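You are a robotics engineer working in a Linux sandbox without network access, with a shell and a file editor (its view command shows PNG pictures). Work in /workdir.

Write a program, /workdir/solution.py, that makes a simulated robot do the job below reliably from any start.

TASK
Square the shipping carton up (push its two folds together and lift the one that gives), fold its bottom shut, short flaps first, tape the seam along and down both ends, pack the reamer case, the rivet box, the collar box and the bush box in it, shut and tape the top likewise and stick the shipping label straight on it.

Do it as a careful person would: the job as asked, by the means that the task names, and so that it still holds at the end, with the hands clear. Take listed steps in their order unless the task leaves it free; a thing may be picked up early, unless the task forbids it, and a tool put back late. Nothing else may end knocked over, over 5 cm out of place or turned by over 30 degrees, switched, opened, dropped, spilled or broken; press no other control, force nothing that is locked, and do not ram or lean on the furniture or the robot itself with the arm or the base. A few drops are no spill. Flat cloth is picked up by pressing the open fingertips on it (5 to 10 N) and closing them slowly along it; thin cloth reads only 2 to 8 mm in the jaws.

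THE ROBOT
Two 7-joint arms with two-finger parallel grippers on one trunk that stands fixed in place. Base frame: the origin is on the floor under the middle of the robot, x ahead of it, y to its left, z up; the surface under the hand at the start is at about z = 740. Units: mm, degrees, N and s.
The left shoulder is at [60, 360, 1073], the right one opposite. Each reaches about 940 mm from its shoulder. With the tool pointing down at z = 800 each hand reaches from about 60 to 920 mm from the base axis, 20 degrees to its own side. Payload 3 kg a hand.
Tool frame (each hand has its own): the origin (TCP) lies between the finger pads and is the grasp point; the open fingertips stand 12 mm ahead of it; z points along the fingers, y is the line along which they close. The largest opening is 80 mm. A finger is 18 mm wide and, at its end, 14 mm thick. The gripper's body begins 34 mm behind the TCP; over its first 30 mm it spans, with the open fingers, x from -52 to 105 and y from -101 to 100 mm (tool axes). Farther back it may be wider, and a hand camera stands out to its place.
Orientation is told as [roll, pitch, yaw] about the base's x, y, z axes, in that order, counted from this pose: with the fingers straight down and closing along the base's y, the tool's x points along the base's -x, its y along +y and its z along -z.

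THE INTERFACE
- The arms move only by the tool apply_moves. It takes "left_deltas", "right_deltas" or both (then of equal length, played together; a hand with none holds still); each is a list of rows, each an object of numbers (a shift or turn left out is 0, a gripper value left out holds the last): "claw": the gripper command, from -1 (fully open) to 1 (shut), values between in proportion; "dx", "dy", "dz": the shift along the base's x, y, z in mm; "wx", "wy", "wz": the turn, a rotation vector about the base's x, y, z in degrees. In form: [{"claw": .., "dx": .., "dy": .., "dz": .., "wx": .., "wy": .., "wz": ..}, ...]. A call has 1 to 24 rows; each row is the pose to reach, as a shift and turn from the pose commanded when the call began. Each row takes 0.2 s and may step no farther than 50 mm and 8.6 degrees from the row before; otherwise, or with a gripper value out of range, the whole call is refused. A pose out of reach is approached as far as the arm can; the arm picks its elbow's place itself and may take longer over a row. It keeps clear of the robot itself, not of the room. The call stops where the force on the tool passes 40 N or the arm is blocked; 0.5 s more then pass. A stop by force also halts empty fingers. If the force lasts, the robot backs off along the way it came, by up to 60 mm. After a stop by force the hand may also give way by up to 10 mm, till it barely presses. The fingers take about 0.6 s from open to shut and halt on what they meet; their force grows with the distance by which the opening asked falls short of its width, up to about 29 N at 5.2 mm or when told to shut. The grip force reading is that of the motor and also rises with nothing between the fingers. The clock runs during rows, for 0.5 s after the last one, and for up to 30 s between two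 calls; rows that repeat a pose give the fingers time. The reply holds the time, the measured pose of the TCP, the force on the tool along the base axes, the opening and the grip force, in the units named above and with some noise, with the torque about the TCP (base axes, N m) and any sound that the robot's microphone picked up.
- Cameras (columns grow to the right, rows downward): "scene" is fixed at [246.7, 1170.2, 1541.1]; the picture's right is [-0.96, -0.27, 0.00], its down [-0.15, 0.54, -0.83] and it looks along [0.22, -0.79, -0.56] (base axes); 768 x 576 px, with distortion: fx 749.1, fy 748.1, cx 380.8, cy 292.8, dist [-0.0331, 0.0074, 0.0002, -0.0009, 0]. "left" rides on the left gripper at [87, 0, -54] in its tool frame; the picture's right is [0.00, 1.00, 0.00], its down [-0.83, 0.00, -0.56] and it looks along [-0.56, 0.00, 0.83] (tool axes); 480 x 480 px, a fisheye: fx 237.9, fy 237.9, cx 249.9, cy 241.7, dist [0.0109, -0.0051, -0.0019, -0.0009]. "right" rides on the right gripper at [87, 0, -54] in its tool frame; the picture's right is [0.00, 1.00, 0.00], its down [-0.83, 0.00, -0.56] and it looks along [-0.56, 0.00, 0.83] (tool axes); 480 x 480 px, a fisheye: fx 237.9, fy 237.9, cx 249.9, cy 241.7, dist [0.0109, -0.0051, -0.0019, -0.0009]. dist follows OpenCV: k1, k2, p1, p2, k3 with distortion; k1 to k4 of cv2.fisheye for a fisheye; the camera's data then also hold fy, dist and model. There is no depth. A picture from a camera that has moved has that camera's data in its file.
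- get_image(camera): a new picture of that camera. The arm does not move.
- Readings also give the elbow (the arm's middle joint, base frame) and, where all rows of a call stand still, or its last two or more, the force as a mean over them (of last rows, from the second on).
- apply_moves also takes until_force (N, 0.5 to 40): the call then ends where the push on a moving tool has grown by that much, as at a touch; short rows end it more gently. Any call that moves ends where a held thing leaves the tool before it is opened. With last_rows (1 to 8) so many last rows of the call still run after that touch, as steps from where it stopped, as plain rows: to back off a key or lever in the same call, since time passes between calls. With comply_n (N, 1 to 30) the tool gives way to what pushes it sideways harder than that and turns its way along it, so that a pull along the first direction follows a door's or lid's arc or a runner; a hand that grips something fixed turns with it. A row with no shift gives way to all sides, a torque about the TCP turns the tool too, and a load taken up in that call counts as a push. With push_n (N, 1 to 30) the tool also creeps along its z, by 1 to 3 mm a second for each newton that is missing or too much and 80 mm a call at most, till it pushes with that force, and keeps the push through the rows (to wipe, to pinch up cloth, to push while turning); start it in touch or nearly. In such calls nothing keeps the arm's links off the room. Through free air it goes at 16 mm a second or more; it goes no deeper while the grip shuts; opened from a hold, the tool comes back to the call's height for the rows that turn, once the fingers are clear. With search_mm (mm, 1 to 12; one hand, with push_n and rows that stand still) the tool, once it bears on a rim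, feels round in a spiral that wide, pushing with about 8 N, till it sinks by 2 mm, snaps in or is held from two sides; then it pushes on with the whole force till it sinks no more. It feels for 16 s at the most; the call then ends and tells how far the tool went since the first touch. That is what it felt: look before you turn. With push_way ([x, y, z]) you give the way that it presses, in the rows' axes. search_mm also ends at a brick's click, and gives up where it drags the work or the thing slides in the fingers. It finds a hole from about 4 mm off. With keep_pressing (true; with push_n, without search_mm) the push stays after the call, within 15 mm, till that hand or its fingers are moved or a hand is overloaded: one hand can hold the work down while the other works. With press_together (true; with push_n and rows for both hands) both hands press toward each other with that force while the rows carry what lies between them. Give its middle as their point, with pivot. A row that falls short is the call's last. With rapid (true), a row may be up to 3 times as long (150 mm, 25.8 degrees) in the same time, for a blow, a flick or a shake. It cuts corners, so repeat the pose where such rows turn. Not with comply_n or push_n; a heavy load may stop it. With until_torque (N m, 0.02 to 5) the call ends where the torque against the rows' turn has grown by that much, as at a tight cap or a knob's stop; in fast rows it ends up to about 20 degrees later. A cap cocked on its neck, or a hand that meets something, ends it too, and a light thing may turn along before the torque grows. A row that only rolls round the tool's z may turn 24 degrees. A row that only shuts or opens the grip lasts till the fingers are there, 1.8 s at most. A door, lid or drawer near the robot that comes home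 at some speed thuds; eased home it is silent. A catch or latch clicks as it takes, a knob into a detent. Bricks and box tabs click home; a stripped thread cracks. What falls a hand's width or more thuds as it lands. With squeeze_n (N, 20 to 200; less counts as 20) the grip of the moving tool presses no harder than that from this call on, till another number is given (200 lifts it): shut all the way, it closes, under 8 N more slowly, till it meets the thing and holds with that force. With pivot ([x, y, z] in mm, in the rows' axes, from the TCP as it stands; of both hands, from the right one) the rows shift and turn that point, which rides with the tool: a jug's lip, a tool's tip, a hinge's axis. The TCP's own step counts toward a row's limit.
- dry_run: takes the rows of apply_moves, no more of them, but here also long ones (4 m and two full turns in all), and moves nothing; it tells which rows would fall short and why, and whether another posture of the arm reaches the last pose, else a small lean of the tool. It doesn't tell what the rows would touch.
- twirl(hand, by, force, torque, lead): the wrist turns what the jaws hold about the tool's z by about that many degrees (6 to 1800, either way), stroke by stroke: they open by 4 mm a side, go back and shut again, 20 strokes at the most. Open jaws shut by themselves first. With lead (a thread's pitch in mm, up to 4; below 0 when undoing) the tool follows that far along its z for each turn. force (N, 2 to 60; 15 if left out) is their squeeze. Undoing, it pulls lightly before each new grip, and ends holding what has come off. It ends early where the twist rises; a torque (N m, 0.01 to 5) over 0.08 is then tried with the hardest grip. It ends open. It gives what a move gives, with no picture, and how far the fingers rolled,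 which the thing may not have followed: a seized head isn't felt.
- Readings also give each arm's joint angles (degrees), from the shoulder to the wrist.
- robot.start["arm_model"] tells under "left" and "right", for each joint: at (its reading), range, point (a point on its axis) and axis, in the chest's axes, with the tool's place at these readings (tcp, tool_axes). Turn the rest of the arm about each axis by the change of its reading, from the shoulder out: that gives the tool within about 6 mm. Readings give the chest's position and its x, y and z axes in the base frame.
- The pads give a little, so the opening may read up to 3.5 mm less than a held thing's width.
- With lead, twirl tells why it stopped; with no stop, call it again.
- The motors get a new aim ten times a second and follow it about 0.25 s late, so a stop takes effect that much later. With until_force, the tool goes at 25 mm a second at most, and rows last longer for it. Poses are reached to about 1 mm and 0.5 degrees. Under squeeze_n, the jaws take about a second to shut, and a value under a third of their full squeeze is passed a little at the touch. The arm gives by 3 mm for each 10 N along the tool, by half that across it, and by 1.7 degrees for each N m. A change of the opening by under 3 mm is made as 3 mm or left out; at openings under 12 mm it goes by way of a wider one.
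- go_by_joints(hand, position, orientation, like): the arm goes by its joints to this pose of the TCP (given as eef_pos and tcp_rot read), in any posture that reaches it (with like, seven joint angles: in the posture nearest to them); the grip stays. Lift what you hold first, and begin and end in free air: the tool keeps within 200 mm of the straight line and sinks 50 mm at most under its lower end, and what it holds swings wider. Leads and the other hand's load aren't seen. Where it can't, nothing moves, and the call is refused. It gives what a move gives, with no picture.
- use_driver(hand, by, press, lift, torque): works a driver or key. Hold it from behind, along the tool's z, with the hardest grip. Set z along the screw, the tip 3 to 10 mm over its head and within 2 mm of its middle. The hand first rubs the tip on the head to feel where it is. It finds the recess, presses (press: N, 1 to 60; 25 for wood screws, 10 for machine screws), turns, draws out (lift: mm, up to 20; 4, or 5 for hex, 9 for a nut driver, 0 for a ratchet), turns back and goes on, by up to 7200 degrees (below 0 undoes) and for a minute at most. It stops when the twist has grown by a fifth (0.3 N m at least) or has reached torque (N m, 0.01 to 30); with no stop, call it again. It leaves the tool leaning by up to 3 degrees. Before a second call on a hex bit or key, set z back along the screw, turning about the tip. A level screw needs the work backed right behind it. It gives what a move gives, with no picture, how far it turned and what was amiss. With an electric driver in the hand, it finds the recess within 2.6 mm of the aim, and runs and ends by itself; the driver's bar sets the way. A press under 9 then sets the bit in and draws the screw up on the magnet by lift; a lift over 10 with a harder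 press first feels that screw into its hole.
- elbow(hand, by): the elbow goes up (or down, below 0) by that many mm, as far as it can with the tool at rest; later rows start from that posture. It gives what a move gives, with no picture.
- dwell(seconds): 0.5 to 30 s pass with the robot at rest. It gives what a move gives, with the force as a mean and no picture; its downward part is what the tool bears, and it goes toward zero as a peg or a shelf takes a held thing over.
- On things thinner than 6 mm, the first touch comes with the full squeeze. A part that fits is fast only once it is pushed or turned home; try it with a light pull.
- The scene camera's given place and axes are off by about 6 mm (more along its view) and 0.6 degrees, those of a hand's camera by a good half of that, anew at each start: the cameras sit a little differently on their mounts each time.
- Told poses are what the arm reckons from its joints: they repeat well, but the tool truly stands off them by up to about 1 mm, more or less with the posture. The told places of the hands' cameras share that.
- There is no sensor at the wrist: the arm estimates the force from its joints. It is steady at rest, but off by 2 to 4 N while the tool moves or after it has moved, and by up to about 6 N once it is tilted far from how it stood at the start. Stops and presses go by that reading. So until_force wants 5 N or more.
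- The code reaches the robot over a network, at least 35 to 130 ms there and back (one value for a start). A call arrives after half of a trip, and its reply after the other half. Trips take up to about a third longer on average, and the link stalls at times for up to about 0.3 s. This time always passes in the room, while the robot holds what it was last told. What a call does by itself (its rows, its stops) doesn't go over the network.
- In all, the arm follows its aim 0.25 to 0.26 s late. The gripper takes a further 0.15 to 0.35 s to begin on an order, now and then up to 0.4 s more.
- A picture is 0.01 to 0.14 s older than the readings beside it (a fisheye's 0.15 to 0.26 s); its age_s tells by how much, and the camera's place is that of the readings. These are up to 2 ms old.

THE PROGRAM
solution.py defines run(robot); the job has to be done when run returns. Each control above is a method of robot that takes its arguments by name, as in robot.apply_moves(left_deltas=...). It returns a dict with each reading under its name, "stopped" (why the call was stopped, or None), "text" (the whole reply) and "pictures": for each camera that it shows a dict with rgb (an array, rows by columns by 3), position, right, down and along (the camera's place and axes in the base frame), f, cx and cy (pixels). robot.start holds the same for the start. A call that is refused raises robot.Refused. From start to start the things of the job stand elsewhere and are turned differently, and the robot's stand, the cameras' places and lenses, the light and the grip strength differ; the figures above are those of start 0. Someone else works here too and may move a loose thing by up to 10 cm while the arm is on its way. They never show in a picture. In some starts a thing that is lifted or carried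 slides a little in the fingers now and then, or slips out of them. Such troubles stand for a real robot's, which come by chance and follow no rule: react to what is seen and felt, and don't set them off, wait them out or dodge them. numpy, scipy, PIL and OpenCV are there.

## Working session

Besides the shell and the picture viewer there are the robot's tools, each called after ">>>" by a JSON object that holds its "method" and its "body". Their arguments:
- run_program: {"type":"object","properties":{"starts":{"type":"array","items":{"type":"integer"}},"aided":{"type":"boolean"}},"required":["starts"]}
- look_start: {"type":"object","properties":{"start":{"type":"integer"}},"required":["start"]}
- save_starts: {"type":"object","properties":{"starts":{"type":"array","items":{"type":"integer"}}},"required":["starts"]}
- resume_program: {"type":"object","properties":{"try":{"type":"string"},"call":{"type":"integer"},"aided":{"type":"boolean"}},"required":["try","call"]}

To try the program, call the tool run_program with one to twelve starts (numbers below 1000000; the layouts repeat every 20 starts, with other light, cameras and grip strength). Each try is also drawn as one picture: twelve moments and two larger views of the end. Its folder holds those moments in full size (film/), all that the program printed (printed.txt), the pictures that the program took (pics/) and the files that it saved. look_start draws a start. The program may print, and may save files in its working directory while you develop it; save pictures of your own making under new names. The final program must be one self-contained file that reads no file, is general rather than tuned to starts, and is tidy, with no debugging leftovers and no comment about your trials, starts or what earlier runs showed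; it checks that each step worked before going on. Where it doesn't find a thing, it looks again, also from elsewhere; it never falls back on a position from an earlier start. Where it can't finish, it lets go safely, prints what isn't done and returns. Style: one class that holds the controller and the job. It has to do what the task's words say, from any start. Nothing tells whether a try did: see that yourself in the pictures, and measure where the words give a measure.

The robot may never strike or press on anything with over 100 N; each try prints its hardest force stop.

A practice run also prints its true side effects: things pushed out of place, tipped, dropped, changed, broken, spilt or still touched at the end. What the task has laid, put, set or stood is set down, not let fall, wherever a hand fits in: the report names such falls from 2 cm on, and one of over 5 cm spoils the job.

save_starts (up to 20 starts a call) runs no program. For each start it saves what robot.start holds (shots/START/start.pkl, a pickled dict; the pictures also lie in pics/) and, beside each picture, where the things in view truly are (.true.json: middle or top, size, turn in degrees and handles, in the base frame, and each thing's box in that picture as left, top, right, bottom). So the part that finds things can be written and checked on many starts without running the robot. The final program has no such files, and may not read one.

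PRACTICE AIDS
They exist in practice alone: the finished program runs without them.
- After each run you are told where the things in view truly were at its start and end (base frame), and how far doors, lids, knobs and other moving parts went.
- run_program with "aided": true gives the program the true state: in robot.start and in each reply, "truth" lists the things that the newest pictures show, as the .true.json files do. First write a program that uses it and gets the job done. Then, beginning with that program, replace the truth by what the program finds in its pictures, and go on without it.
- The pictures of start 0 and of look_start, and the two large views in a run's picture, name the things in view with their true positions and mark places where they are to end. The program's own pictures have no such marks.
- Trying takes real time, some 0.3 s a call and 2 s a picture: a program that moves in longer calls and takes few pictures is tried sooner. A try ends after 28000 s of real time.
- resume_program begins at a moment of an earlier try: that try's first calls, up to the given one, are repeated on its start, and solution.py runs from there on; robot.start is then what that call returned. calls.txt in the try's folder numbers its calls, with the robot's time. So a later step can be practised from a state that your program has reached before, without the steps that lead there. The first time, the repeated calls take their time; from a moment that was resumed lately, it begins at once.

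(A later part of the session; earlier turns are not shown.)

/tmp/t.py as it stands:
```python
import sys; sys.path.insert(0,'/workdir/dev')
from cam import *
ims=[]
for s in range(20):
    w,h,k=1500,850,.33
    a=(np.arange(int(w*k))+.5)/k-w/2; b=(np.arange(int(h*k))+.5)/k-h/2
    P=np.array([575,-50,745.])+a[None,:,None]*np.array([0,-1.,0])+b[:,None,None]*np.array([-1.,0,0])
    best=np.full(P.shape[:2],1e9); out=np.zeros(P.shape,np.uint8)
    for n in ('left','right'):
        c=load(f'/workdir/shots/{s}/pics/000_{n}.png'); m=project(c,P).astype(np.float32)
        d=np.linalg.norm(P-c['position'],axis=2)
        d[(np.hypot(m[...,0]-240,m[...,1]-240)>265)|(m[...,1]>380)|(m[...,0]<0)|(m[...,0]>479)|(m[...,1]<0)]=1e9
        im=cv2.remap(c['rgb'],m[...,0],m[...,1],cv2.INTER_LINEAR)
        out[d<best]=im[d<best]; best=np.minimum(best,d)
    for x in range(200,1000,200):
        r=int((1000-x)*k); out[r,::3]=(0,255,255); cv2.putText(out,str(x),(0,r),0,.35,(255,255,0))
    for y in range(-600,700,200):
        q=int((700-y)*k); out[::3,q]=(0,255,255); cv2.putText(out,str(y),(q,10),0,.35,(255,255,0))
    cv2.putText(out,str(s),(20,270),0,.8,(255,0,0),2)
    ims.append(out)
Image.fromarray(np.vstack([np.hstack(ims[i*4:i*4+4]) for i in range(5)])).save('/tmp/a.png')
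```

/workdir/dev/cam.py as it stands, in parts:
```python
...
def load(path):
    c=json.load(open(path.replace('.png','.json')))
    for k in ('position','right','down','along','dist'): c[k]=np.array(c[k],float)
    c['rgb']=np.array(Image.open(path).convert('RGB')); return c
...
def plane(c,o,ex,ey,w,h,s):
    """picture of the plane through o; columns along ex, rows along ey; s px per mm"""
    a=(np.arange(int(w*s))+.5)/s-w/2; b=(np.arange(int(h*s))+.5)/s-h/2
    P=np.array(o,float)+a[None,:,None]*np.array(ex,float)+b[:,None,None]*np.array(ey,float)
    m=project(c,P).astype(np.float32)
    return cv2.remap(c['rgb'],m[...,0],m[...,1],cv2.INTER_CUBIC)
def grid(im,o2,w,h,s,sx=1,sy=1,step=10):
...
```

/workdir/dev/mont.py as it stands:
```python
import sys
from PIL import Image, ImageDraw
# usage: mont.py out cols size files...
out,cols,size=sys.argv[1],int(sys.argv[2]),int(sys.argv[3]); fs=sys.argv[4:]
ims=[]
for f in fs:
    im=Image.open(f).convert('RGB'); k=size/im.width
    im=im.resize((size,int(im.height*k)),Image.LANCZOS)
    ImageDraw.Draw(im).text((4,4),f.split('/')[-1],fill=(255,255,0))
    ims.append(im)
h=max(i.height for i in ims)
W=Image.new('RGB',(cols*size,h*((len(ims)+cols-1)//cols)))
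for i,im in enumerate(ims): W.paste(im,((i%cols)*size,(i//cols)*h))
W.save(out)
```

>>> {"method": "resume_program", "body": {"try": "028_start16", "call": 83, "aided": true}}

```text
start 16: the program ran to its end; ended at 186 s after 18 calls; force stops 0; side effects: tape gun is still touched; picture: runs/032_start16/film.png
truly, at the start (base frame, mm): shipping carton middle [502.0, -30.0, 742.0], turned -90.0 degrees; reamer case middle [722.0, -3.0, 752.0], turned -104.0 degrees; shipping carton inside top [457.0, -30.0, 818.0], turned -90.0 degrees; rivet box middle [564.0, 312.0, 758.0], turned -18.0 degrees; collar box middle [654.0, 226.0, 758.0], turned -5.0 degrees; bush box middle [416.0, 327.0, 757.0], turned -97.0 degrees; shipping label middle [727.0, -385.0, 815.0], turned -90.0 degrees; shipping carton back top flap middle [591.0, -180.0, 751.0], turned to 0.0 degrees (shut 90.0, open 0.0); label feeder middle [753.0, -385.0, 777.0], turned -90.0 degrees; shipping carton back wall middle [502.0, -180.0, 751.0], turned to 178.0 degrees (shut 90.0, open 0.0); red tray middle [647.0, 600.0, 757.0], turned -90.0 degrees; red tape gun middle [511.0, -475.0, 769.0], turned 0.0 degrees; green tray middle [442.0, 603.0, 757.0], turned -90.0 degrees; shipping carton back bottom flap middle [413.0, -180.0, 751.0], turned to 0.0 degrees (shut 90.0, open 0.0); shipping carton front top flap middle [591.0, -30.0, 742.0], turned to 0.0 degrees (shut 90.0, open 0.0); leaflet middle [881.0, -35.0, 873.0], turned -90.0 degrees
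truly, at the end (base frame, mm): shipping carton middle [549.0, 96.0, 866.0], turned 162.0 degrees; reamer case middle [722.0, -3.0, 752.0], turned -104.0 degrees; shipping carton inside top [526.0, 22.0, 911.0], turned 162.0 degrees; rivet box middle [564.0, 312.0, 758.0], turned -18.0 degrees; collar box middle [654.0, 226.0, 758.0], turned -5.0 degrees; bush box middle [416.0, 327.0, 757.0], turned -97.0 degrees; shipping label middle [727.0, -385.0, 815.0], turned -90.0 degrees; red tape gun middle [664.0, -325.0, 1106.0], turned 68.0 degrees; shipping carton left bottom flap middle [589.0, 4.0, 914.0], turned to 88.6 degrees (shut 90.0, open 0.0); shipping carton front bottom flap middle [540.0, 67.0, 940.0], turned to 52.6 degrees (shut 90.0, open 0.0); shipping carton left wall middle [625.0, -9.0, 866.0], turned to 88.0 degrees (shut 90.0, open 0.0); shipping carton back bottom flap middle [507.0, -20.0, 940.0], turned to 52.6 degrees (shut 90.0, open 0.0); shipping carton right bottom flap middle [458.0, 43.0, 914.0], turned to 88.6 degrees (shut 90.0, open 0.0); shipping carton left top flap middle [625.0, -9.0, 782.0], turned to 0.0 degrees (shut 90.0, open 0.0); shipping carton back wall middle [498.0, -49.0, 866.0], turned to 92.0 degrees (shut 90.0, open 0.0); shipping carton front top flap middle [549.0, 95.0, 778.0], turned to 1.6 degrees (shut 90.0, open 0.0)
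truly, parts that move: shipping carton back top flap turns from 90 (shut) to 0 (open) degrees: 0 at the start, 0 to 0 on the way, 0 at the end; shipping carton back wall turns from 90 (shut) to 0 (open) degrees: 178 at the start, 92 to 178 on the way, 92 at the end; shipping carton back bottom flap turns from 90 (shut) to 0 (open) degrees: 0 at the start, 0 to 90.3 on the way, 52.6 at the end; shipping carton front top flap turns from 90 (shut) to 0 (open) degrees: 0 at the start, 0 to 1.6 on the way, 1.6 at the end; shipping carton right bottom flap turns from 90 (shut) to 0 (open) degrees: 89.7 at the start, 88.6 to 90 on the way, 88.6 at the end; shipping carton front bottom flap turns from 90 (shut) to 0 (open) degrees: 90 at the start, 52.6 to 90.3 on the way, 52.6 at the end; shipping carton right wall turns from 90 (shut) to 0 (open) degrees: 87.5 at the start, 87.5 to 88 on the way, 88 at the end; shipping carton left bottom flap turns from 90 (shut) to 0 (open) degrees: 89.7 at the start, 88.6 to 90 on the way, 88.6 at the end
```

```bash
cd /workdir; grep -v pic runs/032_start16/log.txt | sed 's/M\[[^]]*\]//g; s/  */ /g; s/\[ /[/g' | cut -c1-220;  python3 dev/mont.py /tmp/m.png 3 500 $(ls runs/032_start16/pics/*.png | tail -n 3)
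```

```text
#1 t=167.5 (1.6s) L [464 -28 934] [0 -30 -50] F[-1.7, 0.2, 20.9] o59.5 R [708 -24 1046] [-88 80 -178] F[1.6, 0.9, -5.5] o21.9 
 d [-0.8 -0.4 -0.1] w [-0.27, -0.3, 0.02] M [0.49, -0.05, 0.11]
#2 t=168.7 (2.3s) R [695 -24 1046] [-88 81 -178] F[2.8, 0.5, -5.6] o22.1 
 d [0.2 -0.5 0.1] w [-0.28, -1.0, -0.08] M [0.48, -0.45, -0.03]
#3 t=169.9 (1.5s) R [692 -24 1047] [-89 81 -179] F[5.3, 0.5, -6.8] o22.2 
 d [0.8 -0.4 0.5] w [-0.11, -1.2, -0.09] M [0.57, -0.67, -0.06]
#4 t=171.1 (1.4s) R [687 -25 1046] [-90 81 -180] F[6.0, 0.1, -5.7] o22.6 
 d [0.4 -0.7 0.2] w [-0.06, -1.3, -0.19] M [0.52, -0.76, -0.07]
#5 t=172.3 (1.5s) R [684 -24 1047] [-89 82 -180] F[5.5, 0.5, -5.2] o22.7 
 d [0.7 -0.5 0.5] w [-0.09, -1.5, -0.19] M [0.5, -0.83, -0.12]
#6 t=173.5 (1.4s) R [680 -25 1046] [-89 82 -180] F[5.5, -0.7, -5.2] o23.2 
 d [0.9 -0.6 0.1] w [-0.09, -1.5, -0.19] M [0.55, -0.83, -0.12]
#7 t=174.8 (1.9s) R [676 -25 1047] [-90 82 -180] F[5.6, 0.7, -6.2] o23.7 
 d [0.8 -0.6 1. ] w [-0.06, -1.5, -0.09] M [0.62, -0.86, -0.04]
#8 t=175.9 (1.3s) R [672 -25 1047] [-90 82 -180] F[6.8, -0.4, -4.8] o24.2 
 d [0.7 -0.8 1.1] w [-0.06, -1.5, -0.19] M [0.53, -0.88, 0.06]
 Bb=90.3 Bw=92.5 carton [515.0, 52.0, 866.0] yaw -180.0 tilt 90 fbf=90.3 gun [687.0, -25.0, 997.0] 170.0 90 lbf=90.0 lw=87.5 rbf=90.0 rtf=0.1 rw=87.5
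#10 t=177.3 (1.4s) R [676 -24 1058] [-90 80 -180] F[1.5, 0.0, -5.5] o24.0 
 d [-0.5 0.4 0.1] w [-0.05, -0.4, 0.0] M [0.36, -0.29, -0.2]
#11 t=178.3 (1.1s) R [677 -24 1071] [-90 80 -180] F[1.5, -0.2, -6.2] o24.0 
 d [-0.3 -0.3 0.6] w [-0.07, -0.5, 0.01] M [0.5, -0.26, -0.45]
#12 t=179.3 (1.1s) R [677 -24 1082] [-90 80 -180] F[1.6, 0.0, -6.4] o24.0 
 d [-0.2 -0.3 0. ] w [-0.07, -0.5, 0.01] M [0.38, -0.27, -0.33]
#13 t=180.3 (1.1s) R [677 -24 1093] [-90 80 -180] F[1.6, -0.3, -5.6] o23.8 
 d [-0.2 -0.4 0.4] w [-0.05, -0.5, 0.0] M [0.35, -0.37, -0.33]
#14 t=181.7 (1.7s) R [708 -24 1092] [-90 80 -180] F[1.8, -0.5, -5.6] o21.9 
 d [-0.5 -0.2 0.2] w [-0.02, -0.0, 0.0] M [0.44, -0.01, 0.02]
 Bb=90.3 Bw=92.5 carton [515.0, 52.0, 866.0] yaw -180.0 tilt 90 fbf=90.3 gun [716.0, -24.0, 1039.0] 178.0 90 lbf=90.0 lw=87.5 rbf=90.0 rtf=0.1 rw=87.5
#16 t=184.0 (2.3s) L [512 167 1078] [0 0 -90] F[1.8, 0.4, -0.4] o60.0 
#17 t=186.2 (2.6s) L [670 69 1000] [0 0 -140] F[1.2, -0.3, 1.7] o60.0 R [646 -324 1158] [21 90 -69] F[1.2, 0.5, -4.8] o21.9 
 Bb=52.6 Bw=92.0 carton [549.0, 96.0, 866.0] yaw 162.0 tilt 90 fbf=52.6 ftf=1.6 gun [664.0, -325.0, 1106.0] 57.0 90 lbf=88.6 ltf=0.0 lw=88.0 rbf=88.6
```

View /tmp/m.png

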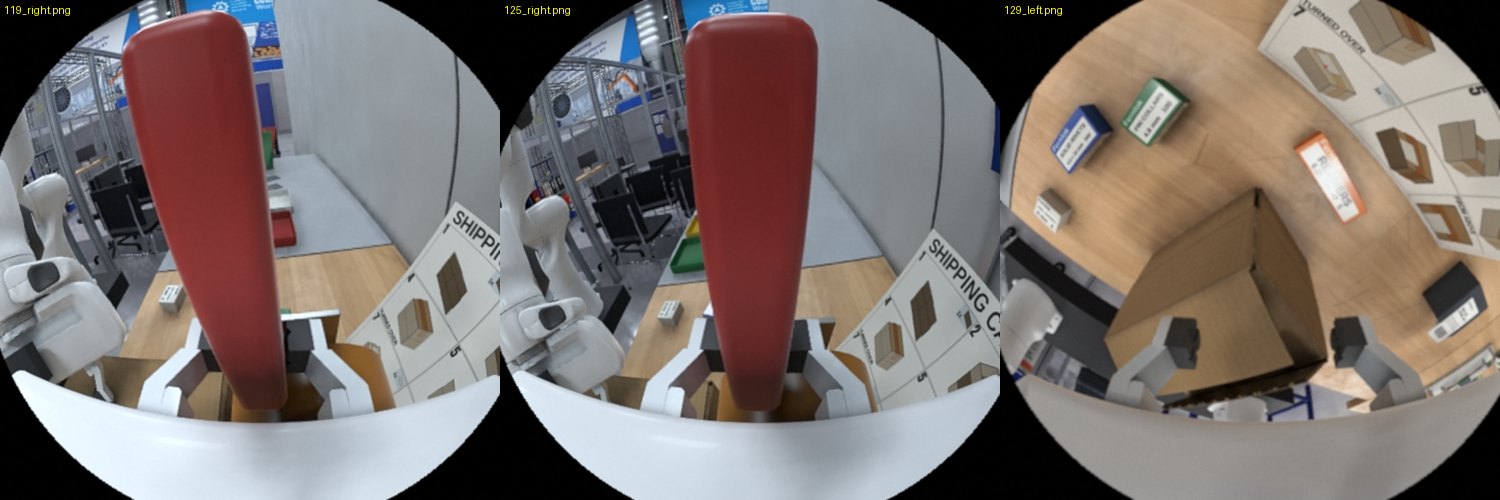

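```bash
cd /workdir/dev; python3 -c "
from cam import *
c=load('../runs/031_start16/pics/145_right.png')
import math
a=math.radians(6.5); ex=np.array([-math.sin(a),math.cos(a),0]); n=np.array([math.cos(a),math.sin(a),0])
o=np.array([632,-13,866.])+1.5*n
im=plane(c,o,ex,[0,0,-1],180,140,4); im=(255*(im/255.)**.6).astype(np.uint8)
A=grid(im,[0,0],180,140,4)
c=load('../runs/031_start16/pics/143_left.png')
im=plane(c,[180,0,740],[0,-1,0],[-1,0,0],900,500,1.1); B=grid(im,[0,-180],900,500,1.1,step=50)
W=np.zeros((560,720+990,3),np.uint8); W[:,:720]=A; W[:550,720:]=B
Image.fromarray(W).save('/tmp/m.png')"
```

```text
(no output)
```

View /tmp/m.png

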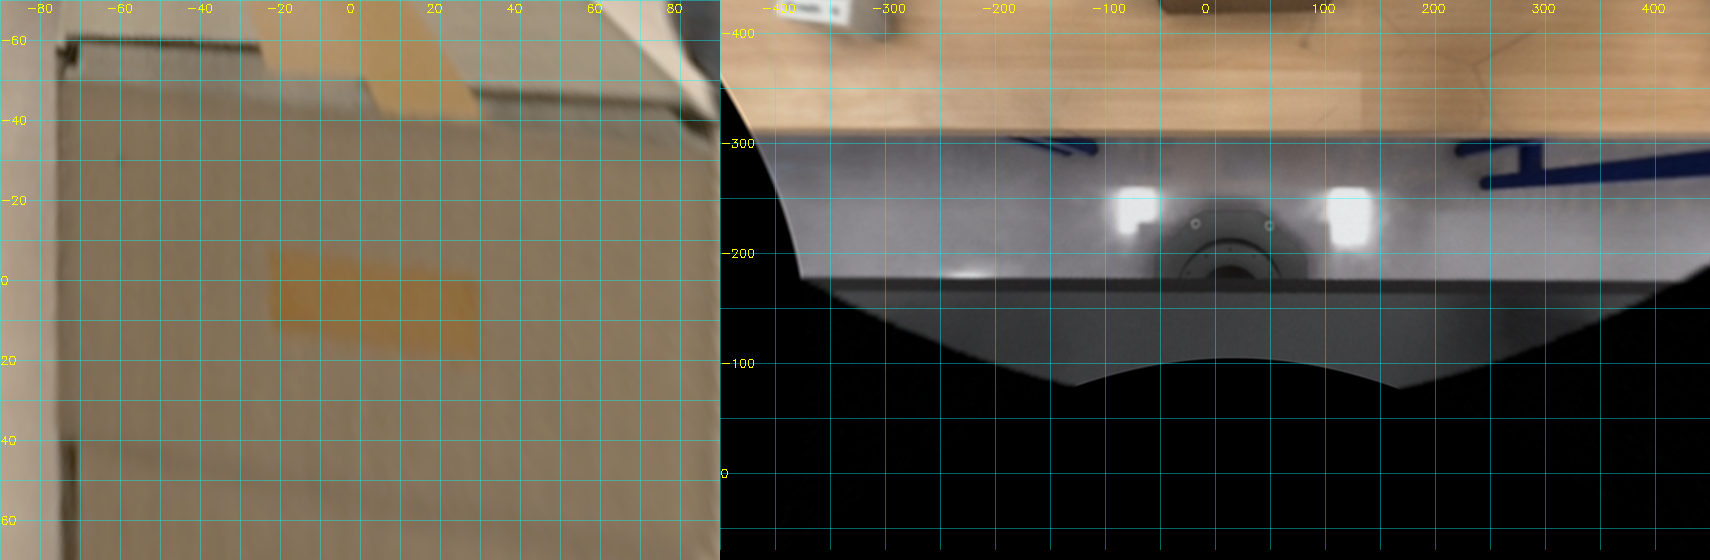

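```bash
cd /workdir/dev; ls ../runs/030_start16/pics | grep png; python3 -c "
from cam import *
import glob,math
fs=sorted(glob.glob('../runs/030_start16/pics/*scene.png'))
c=load(fs[1])
a=math.radians(.6); ex=np.array([math.sin(a),-math.cos(a),0])
im=plane(c,[409,-27,866],ex,[0,0,-1],200,200,3); im=(255*(im/255.)**.6).astype(np.uint8)
A=grid(im,[0,0],200,200,3,step=20)
B=np.array(Image.open(fs[1]).convert('RGB').crop((330,170,530,370)).resize((600,600),Image.BICUBIC))
Image.fromarray(np.hstack([A,B])).save('/tmp/m.png')"
```

```text
142_scene.png
152_scene.png
154_scene.png
161_scene.png
163_scene.png
```

View /tmp/m.png

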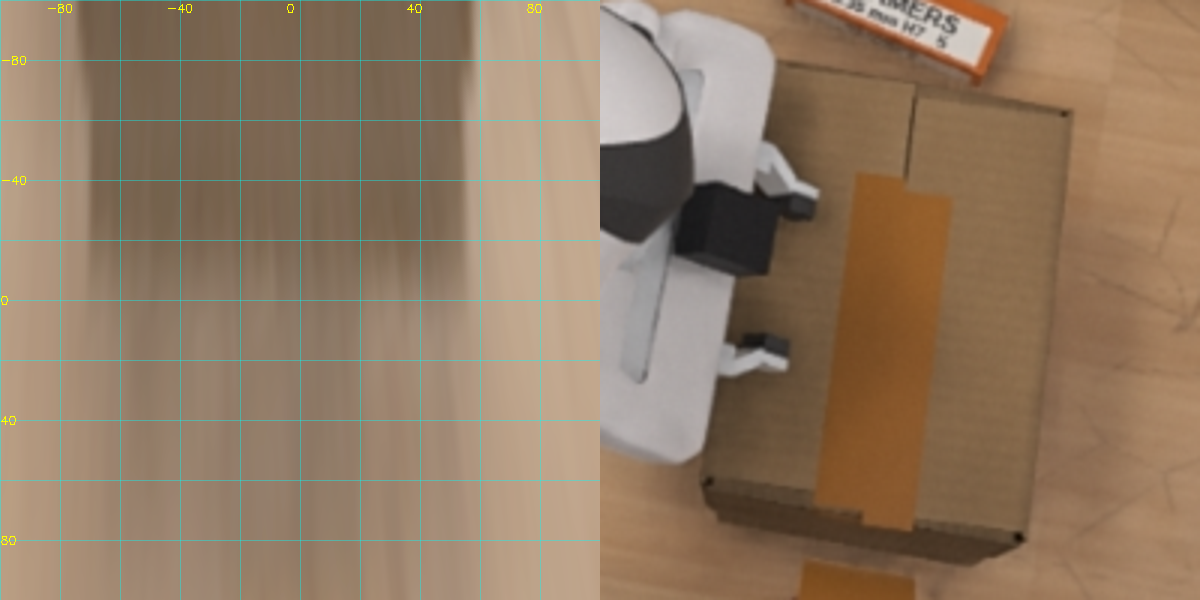

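```bash
cd /workdir; ls; ls dev runs; cat dev/base.py; cat dev/mk.sh; cat lg
```

```text
__pycache__
dev
lg
pics
runs
shots
solution.py
start0
dev:
base.py
cam.py
e1.py
e2.py
f1.py
f2.py
f3.py
j.py
k.py
kin.py
mk.sh
mont.py
s1.py
s2.py
s3.py
s4.py
t.py

runs:
002_start16
003_start16
004_start16
005_start16
006_start16
007_start16
008_start16
009_start16
010_start16
011_start16
012_start16
013_start16
014_start16
015_start16
016_start16
017_start16
018_start16
019_start16
020_start16
021_start16
022_start16
023_start16
024_start16
025_start16
026_start16
027_start16
028_start16
029_start16
030_start16
031_start16
032_start16
import math, time, os, pickle
import numpy as np, cv2
from scipy.spatial.transform import Rotation as Rot
np.set_printoptions(precision=1,suppress=True,linewidth=200)
DOWN=np.diag([-1.,1,-1])
X,Y,Z=np.eye(3)
TABLE=740.
def rot(axis,deg): return Rot.from_rotvec(np.asarray(axis,float)*deg,degrees=True).as_matrix()
def rpy(r,p,y): return Rot.from_euler('xyz',[r,p,y],degrees=True).as_matrix()@DOWN
def frame(p=(0,0,0),R=np.eye(3)):
    T=np.eye(4); T[:3,:3]=R; T[:3,3]=p; return T
def shift(v): return frame(v)
def turn(axis,deg,about=(0,0,0)):
    R=rot(axis,deg); a=np.asarray(about,float); return frame(a-R@a,R)
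def at(T,p): return np.asarray(p,float)@T[:3,:3].T+T[:3,3]
def tool(p,along,x=None,y=None):
    z=np.asarray(along,float); z=z/np.linalg.norm(z)
    if x is None: x=np.cross(y,z)
    x=np.asarray(x,float); x=x-z*(x@z); x=x/np.linalg.norm(x)
    return frame(p,np.stack([x,np.cross(z,x),z],1))
def gap(A,B): return B[:3,3]-A[:3,3], Rot.from_matrix(B[:3,:3]@A[:3,:3].T).as_rotvec(degrees=True)
def blend(A,B,a):
    d,w=gap(A,B); return frame(A[:3,3]+a*d,rot(w,a)@A[:3,:3])
inv=np.linalg.inv
def sd(a): return math.sin(math.radians(a))
def cd(a): return math.cos(math.radians(a))
HANDS=('left','right')
class Halt(Exception): pass
class Base:
    def __init__(s,robot):
        s.robot=robot; s.now=robot.start; s.aim={h:s.pose(h) for h in HANDS}; s.f=open('log.txt','a'); s.n=0; s.T={}
        s.note(robot.start)
    def log(s,*a): print(*a,file=s.f,flush=True)
    def note(s,o):
        for t in o.get('truth') or []: s.T[t['name'].replace('shipping carton ','')]=t
    def pose(s,h): return frame(s.now[h+'_eef_pos'],rpy(*s.now[h+'_tcp_rot']))
    def force(s,h): return np.array(s.now[h+'_ft_force'])
    def call(s,name,**kw):
        t=time.time(); o=getattr(s.robot,name)(**kw); s.n+=1; s.note(o)
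        if 'left_eef_pos' in o:
            s.now=o
            hs=[h for h in HANDS if h+'_deltas' in kw or kw.get('hand')==h] or HANDS
            s.log(f"#{s.n} t={o['time_s']} ({time.time()-t:.1f}s)",*[f"{h[0].upper()} {np.round(o[h+'_eef_pos']).astype(int)} {np.round(o[h+'_tcp_rot']).astype(int)} F{o[h+'_ft_force']} M{o[h+'_torque']} o{o[h+'_opening']}" for h in hs],o['stopped'] or '',
              *[f'{k}: {v}' for k,v in o.items() if not any(k.startswith(p) for p in('left_','right_','chest','time_s','stopped','text','truth','pictures','right joints','left joints'))])
        return o
    def move(s,left=None,right=None,claw=None,mm=40,deg=8,hold=0,**opts):
        paths={h:[p] if isinstance(p,np.ndarray) else list(p) for h,p in(('left',left),('right',right)) if p is not None}
        n=max(map(len,paths.values())); rows={h:[] for h in paths}; prev={h:s.aim[h] for h in paths}
        for i in range(n):
            goal={h:p[min(i,len(p)-1)] for h,p in paths.items()}
            k=max([1]+[math.ceil(max(np.linalg.norm(d)/mm,np.linalg.norm(w)/deg)-1e-6) for d,w in(gap(prev[h],goal[h]) for h in paths)])
            for h in paths: rows[h]+=[blend(prev[h],goal[h],(j+1)/k) for j in range(k)]
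            prev=goal
        for h in paths: rows[h]+=[rows[h][-1]]*hold
        n=len(rows[h])
        for i in range(0,n,24):
            kw=dict(opts)
            for h in paths:
                out=[]
                for P in rows[h][i:i+24]:
                    d,w=gap(s.aim[h],P); r=dict(zip(('dx','dy','dz','wx','wy','wz'),map(float,(*d,*w))))
                    c=claw.get(h) if isinstance(claw,dict) else claw
                    if c is not None: r['claw']=float(c)
                    out.append(r)
                kw[h+'_deltas']=out
            o=s.call('apply_moves',**kw)
            for h in paths:
                s.aim[h]=rows[h][min(i+24,n)-1]
                d,w=gap(s.aim[h],s.pose(h))
                if o['stopped'] or 'push_n' in opts or (f'{h} hand out of reach' in o['text'] and np.linalg.norm(d)>6+.6*np.linalg.norm(s.force(h))):
                    s.aim[h]=s.pose(h)
                    if not o['stopped'] and 'push_n' not in opts:
                        s.log('   SHORT',h,d,w); raise Halt('short')
            if o['stopped']:
                if not any(k.startswith('until') for k in opts): raise Halt(o['stopped'])
                return o['stopped']
    def grip(s,h,mm,hold=2,**kw): return s.move(**{h:s.aim[h]},claw=1-mm/40,hold=hold,**kw)
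    def pic(s,c='scene',state=True):
        o=s.call('get_image',camera=c); s.log(f'#{s.n} pic',c)
        if state: s.state(o)
        return o['pictures'][c]
    def state(s,o):
        out=[]
        for t in o.get('truth') or []:
            n=t['name']
            if n=='shipping carton': out.insert(0,f"carton {t['centre']} yaw {t['yaw']} tilt {t['tilt']}")
            elif 'now' in t: out.append(''.join(w[0] for w in n.split()[2:]).replace('bbf','Bb').replace('btf','Bt').replace('bw','Bw')+f"={t['now']:.1f}")
            elif 'gun' in n: out.append(f"gun {t['centre']} {t['yaw']} {t['tilt']}")
        s.log('    ',' '.join(sorted(out)))
    def rel(s,F,h,v): return shift(F[:3,:3]@np.array(v,float))@s.aim[h]
    def both(s,ps,**k):
        l,r=zip(*ps); return s.move(left=l,right=r,**k)
    def joints(s): s.log('    q',np.round(s.now['left_joint angles']).astype(int),np.round(s.now['right_joint angles']).astype(int))
def guard(job):
    def run(robot):
        s=Job(robot)
        try: job(s)
        except Halt as e:
            s.log('HALT',e); s.joints(); s.pic('scene'); s.pic('left'); s.pic('right')
    return run
def lift(ps,dz): return [shift([0,0,dz])@p for p in ps]
#!/bin/bash
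cd /workdir/dev; cat base.py "$@" > ../solution.py; python3 -m py_compile ../solution.py
#!/bin/bash
d=$(ls -d /workdir/runs/${1}* | tail -1); grep -v pic $d/log.txt | sed 's/M\[[^]]*\]//g; s/  */ /g; s/\[ /[/g' | cut -c1-${2:-330}
```

```bash
cd /workdir; cat dev/j.py; echo ------; cat dev/t.py; echo -----; cat dev/s4.py
```

```text
def poke(p,n,up,alpha):
    n=np.asarray(n,float); up=np.asarray(up,float)
    z=-(n*cd(alpha)+up*sd(alpha)); x=n*sd(alpha)-up*cd(alpha)
    return tool(np.asarray(p,float)-12*z+9*x,z,x=x)
def side(o,tau,p):
    """tool leaning by tau toward o, camera outward, lowest edge of the fingertips at p"""
    o=np.array(o,float); x=o*cd(tau)-Z*sd(tau); z=-(o*sd(tau)+Z*cd(tau))
    return tool(np.asarray(p,float)-12*z-9*x,z,x=x)
ROLLER=np.array([236,-34,0.])
class Job(Base):
    def reset(s,h,P,j7):
        e=1 if h=='left' else -1
        R=Rot.from_matrix(P[:3,:3]@DOWN).as_euler('xyz',degrees=True)
        s.call('go_by_joints',hand=h,position=list(P[:3,3]),orientation=list(R),like=[10,0,0,130,0,50,j7]); s.aim[h]=P; s.joints()
    def flap(s,K,o,b,rho,tau,off=0,inner=False,x0=0):
        """pose on the flap whose wall faces o, folded by b"""
        o=np.array(o,float); hinge=o*(105 if o[0] else 75)+Z*(47 if o[0] else 51)+X*x0
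        u=Z*cd(b)-o*sd(b); n=o*cd(b)+Z*sd(b); x=o*cd(tau)-Z*sd(tau); z=-(o*sd(tau)+Z*cd(tau))
        if inner:
            if b+tau>0: p=hinge+75*u-off*x+(75-rho)*z-9*x
            elif b+tau>-90: p=hinge+rho*u-off*n-9*x
            else: p=hinge+(rho-18)*u-off*n+9*x
        elif b+tau<0: p=hinge+75*u+3*n+off*x+(75-rho)*z+9*x
        elif b+tau<90: p=hinge+rho*u+(3+off)*n+9*x
        else: p=hinge+(rho-18)*u+(3+off)*n-9*x
        return K@tool(p-12*z,z,x=x)
    def tube(s,z=866):
        s.pic('scene')
        w=[s.T[n]['centre'] for n in('left wall','right wall')]
        d=np.subtract(w[1],w[0]); return frame([*np.mean(w,0)[:2],z],rot(Z,math.degrees(math.atan2(d[1],d[0]))))
    def shorts(s,K,b,off=0,dz=0,tau=30):
        """K: x away from the robot, y left"""
        rho=float(np.interp(b,[0,30,55,80,110],[60,56,40,33,33])); out=[]
        for e,o in((-1,Y),(1,-Y)):
            u=Z*cd(b)-e*X*sd(b); n=e*X*cd(b)+Z*sd(b)
            p=e*X*105+Z*47+rho*u+(3+off)*n+e*X*(54 if b<=90 else 40)+Z*dz
            out.append(K@side(o,tau,p))
        return out
    def fold(s,K):
        s.both([s.shorts(K,0,20,75),s.shorts(K,0,12)],claw=-1); s.pic('scene'); s.joints()
        s.both([s.shorts(K,b) for b in(0,8,16,24,32,42,52)],mm=8,hold=1); s.pic('scene')
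        s.both([s.shorts(K,b) for b in(62,72,81,90,100,110)],mm=8,hold=10); s.pic('left'); s.pic('right'); s.joints()
        s.both([s.shorts(K,b) for b in(90,70,50)]+[s.shorts(K,50,0,70)]); s.pic('scene')
        H=lambda z,y=-45,t=5: K@side(-Y,t,[0,y,z])
        F=lambda o,b,off=0,rho=62: s.flap(K,o,b,rho,55,off)
        s.move(left=[shift([0,120,0])@s.aim['left'],lift([F(Y,-55,45)],40)[0]])
        s.move(left=[F(Y,-55,45),F(Y,-55,8)],right=[H(150,-30),H(105,-30)]); s.pic('right')
        s.move(right=[H(85,-30),H(50,-40),H(42)],mm=10,hold=1); s.pic('right'); s.pic('scene')
        s.move(left=[F(Y,b) for b in np.linspace(-50,10,7)],right=s.aim['right'],hold=1); s.pic('scene')
        s.move(left=[F(Y,b) for b in np.linspace(20,60,5)],right=s.aim['right'],hold=1); s.pic('scene'); s.joints()
        s.move(right=[H(90,-50),H(130,-130),lift([F(-Y,-55,45)],50)[0],F(-Y,-55,45),F(-Y,-55,8)]); s.pic('scene')
        s.move(left=[F(Y,b) for b in np.linspace(60,95,5)],hold=1); s.pic('scene')
        s.move(right=[F(-Y,b) for b in np.linspace(-50,95,15)],left=s.aim['left'],hold=1); s.pic('scene'); s.joints()
        s.call('dwell',seconds=4)
        s.both([(F(Y,b),F(-Y,b)) for b in(80,65,50,35)]+[(F(Y,35,60),F(-Y,35,60))]); s.pic('scene'); s.pic('left'); s.pic('right')
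    def gun(s,K,x,z,phi,y=0):
        """tool pose that puts the roller's centre at (x,y,z) of the carton; phi>0: handle toward the robot"""
        ax=np.array([sd(phi),0,-cd(phi)]); R=np.stack([ax,np.cross(-Y,ax),-Y],1)
        return K@frame(np.array([x,y,z])-R@ROLLER,R)@HOLD
HOLD=tool([45,0,0],-Z,x=-X)
------
@guard
def run(s):
    K=frame([512.3,-24,866]); s.aim['left']=K@side([-sd(40),cd(40),0],30,[-50,0,50])
    def info():
        d,w=gap(s.aim['right'],s.pose('right')); s.log('     d',d,'w',np.round(w,2).tolist(),'M',s.now['right_torque'])
    s.move(left=K@side([-sd(40),cd(40),0],30,[-50,0,43]),right=s.gun(K,130,-2,-10),hold=3); info()
    for x in(116,112,108,104,100,96,92,88):
        s.move(right=s.gun(K,x,-2,-10),hold=2); info()
        if s.now['right_opening']>24: break
    s.pic('right'); x+=6
    for z in(10,22,34,44):
        s.move(right=s.gun(K,x,z,-10),mm=6); info()
    s.move(right=s.gun(K,130,44,-10),hold=3); info(); s.pic('right')
    s.move(left=K@side(Y,0,[0,200,200]))
    s.move(left=frame([670,70,1000],rpy(0,0,-140)),right=s.gun(K,100,100,0,-300)); s.pic('left')
-----
def poke(p,n,up,alpha):
    n=np.asarray(n,float); up=np.asarray(up,float)
    z=-(n*cd(alpha)+up*sd(alpha)); x=n*sd(alpha)-up*cd(alpha)
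    return tool(np.asarray(p,float)-12*z+9*x,z,x=x)
def ortho(n,alpha): return alpha
class Job(Base):
    def pair(s,F,th,ph,d,tl,tr=0):
        zb=3*max(cd(ph),cd(th-ph)); B=np.array([105,0,zb])
        A=B+210*np.array([-cd(ph),0,sd(ph)]); C=B+150*np.array([cd(th-ph),0,sd(th-ph)])
        n=(C-A)/np.linalg.norm(C-A)
        ol=3*max(sd(ph+tl),sd(th-ph-tl)); orr=3*max(sd(th-ph+tr),sd(ph-tr))
        l=shift(A+d*n)@turn(Y,-tl)@tool([-9-ol,0,11],-Z,x=-X)
        r=shift(C-d*n)@turn(Y,tr)@tool([9+orr,0,11-5*min(1,th/30)*(th>ph)],-Z,x=X)
        low=l[2,3]-12*cd(tl)-9*sd(tl)
        if low<1.5: l=shift([0,0,1.5-low])@l
        return F@l,F@r
    def go(s,F,ps,**k):
        l,r=zip(*[s.pair(F,*p) for p in ps]); return s.move(left=l,right=r,**k)
    def square(s,F,over=131):
        L=lambda x,z: F@tool([x,0,z],-Z,x=-X)
        R=lambda x,z: F@tool([x,0,z],-Z,x=X)
        s.move(left=[L(-125,150),L(-125,30)],right=[R(275,150),R(275,30)],claw=-.5)
        s.move(left=L(-125,14),right=R(275,14),mm=8)
        s.move(left=L(-114,14),right=R(264,14),mm=4)
        s.go(F,[(0,0,11,0)],mm=2,hold=2)
        s.go(F,[(3,3,11,0),(7,7,11,0),(14,14,6,0),(22,22,3,0)],mm=3)
        PH=lambda t: float(np.interp(t,[22,40,60,90,110,130,150,165],[22,28,30,39,48,62,74,82]))
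        P=lambda t,p,d=2: (t,p,d,min(42,max(0,t-p-47)),max(0,p-47))
        s.go(F,[(30,26,3,0),(40,28,3,0),(50,29,3,0)],mm=8)
        s.go(F,[P(t,PH(t),1.5) for t in np.linspace(60,over,10)],mm=12,hold=1); s.pic('right'); s.call('dwell',seconds=3); s.call('dwell',seconds=17)
        s.go(F,[P(t,PH(t),1.5) for t in np.linspace(over,104,6)]+[P(t,p) for t,p in zip(np.linspace(104,88,5),np.linspace(PH(104),4,5))],mm=15,hold=1); s.pic('right')
        s.move(right=s.rel(F,'right',[55,0,-5]),mm=8)
        s.move(left=s.rel(F,'left',[-25,0,0]),mm=6,hold=1); s.pic('right')
    def rel(s,F,h,v): return shift(F[:3,:3]@np.array(v,float))@s.aim[h]
    def flip(s,K,size,hp,yp,r0,th=90,opening=60,alpha=45,to=(0,0)):
        """K: centre frame, x across the pinch, z up; size: (y,z) half extents"""
        def hands(T,off):
            up=np.array([0,sd(r0),cd(r0)])
            return [T@poke([e*(108+off),yp,hp],[e,0,0],up,alpha) for e in(-1,1)]
        def skew(th,off):
            u=np.array([cd(th),0,sd(th)]); n=np.array([sd(th),0,-cd(th)])
            up=np.array([0,sd(r0),cd(r0)])
            return [K@shift([(hp+75)*cd(th),0,(hp+75)*(sd(th)-1)])@poke([e*(108+off),yp,hp],[e,0,0],up,alpha) for e in(-1,1)]
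        l,r=skew(th,35); s.move(left=l,right=r,claw=1-opening/40)
        l,r=skew(th,14); s.move(left=l,right=r,mm=10)
        l,r=zip(*[skew(t,o) for t,o in zip(np.linspace(th,90,5),np.linspace(8,0,5))],hands(K,-4)); s.move(left=l,right=r,mm=4,hold=2); s.pic('left')
        path=[]
        for a in range(0,91,6):
            hz=size[1]*cd(a)+size[0]*sd(a)
            path.append(shift([to[0]*a/90,to[1]*a/90,hz+10-size[1]])@K@turn(X,-a))
        l,r=zip(*[hands(T,-4) for T in path]); s.move(left=l,right=r,mm=15,hold=1); s.pic('scene')
        E=shift([0,0,-9.5])@path[-1]
        l,r=hands(E,-4); s.move(left=l,right=r,mm=4,hold=1)
        l,r=hands(E,30); s.move(left=l,right=r,mm=8,hold=1); s.pic('scene'); s.pic('left')
def run(robot):
    s=Job(robot); c=s.T['shipping carton']
    F=frame([*c['centre'][:2],TABLE],rot(Z,c['yaw']))
    s.square(F)
    c=s.T['shipping carton']
    K=frame([*c['centre'][:2],TABLE+78],rot(Z,c['yaw']))
    s.flip(K,(126,78),25,0,-45,s.T['left wall']['now'])
```

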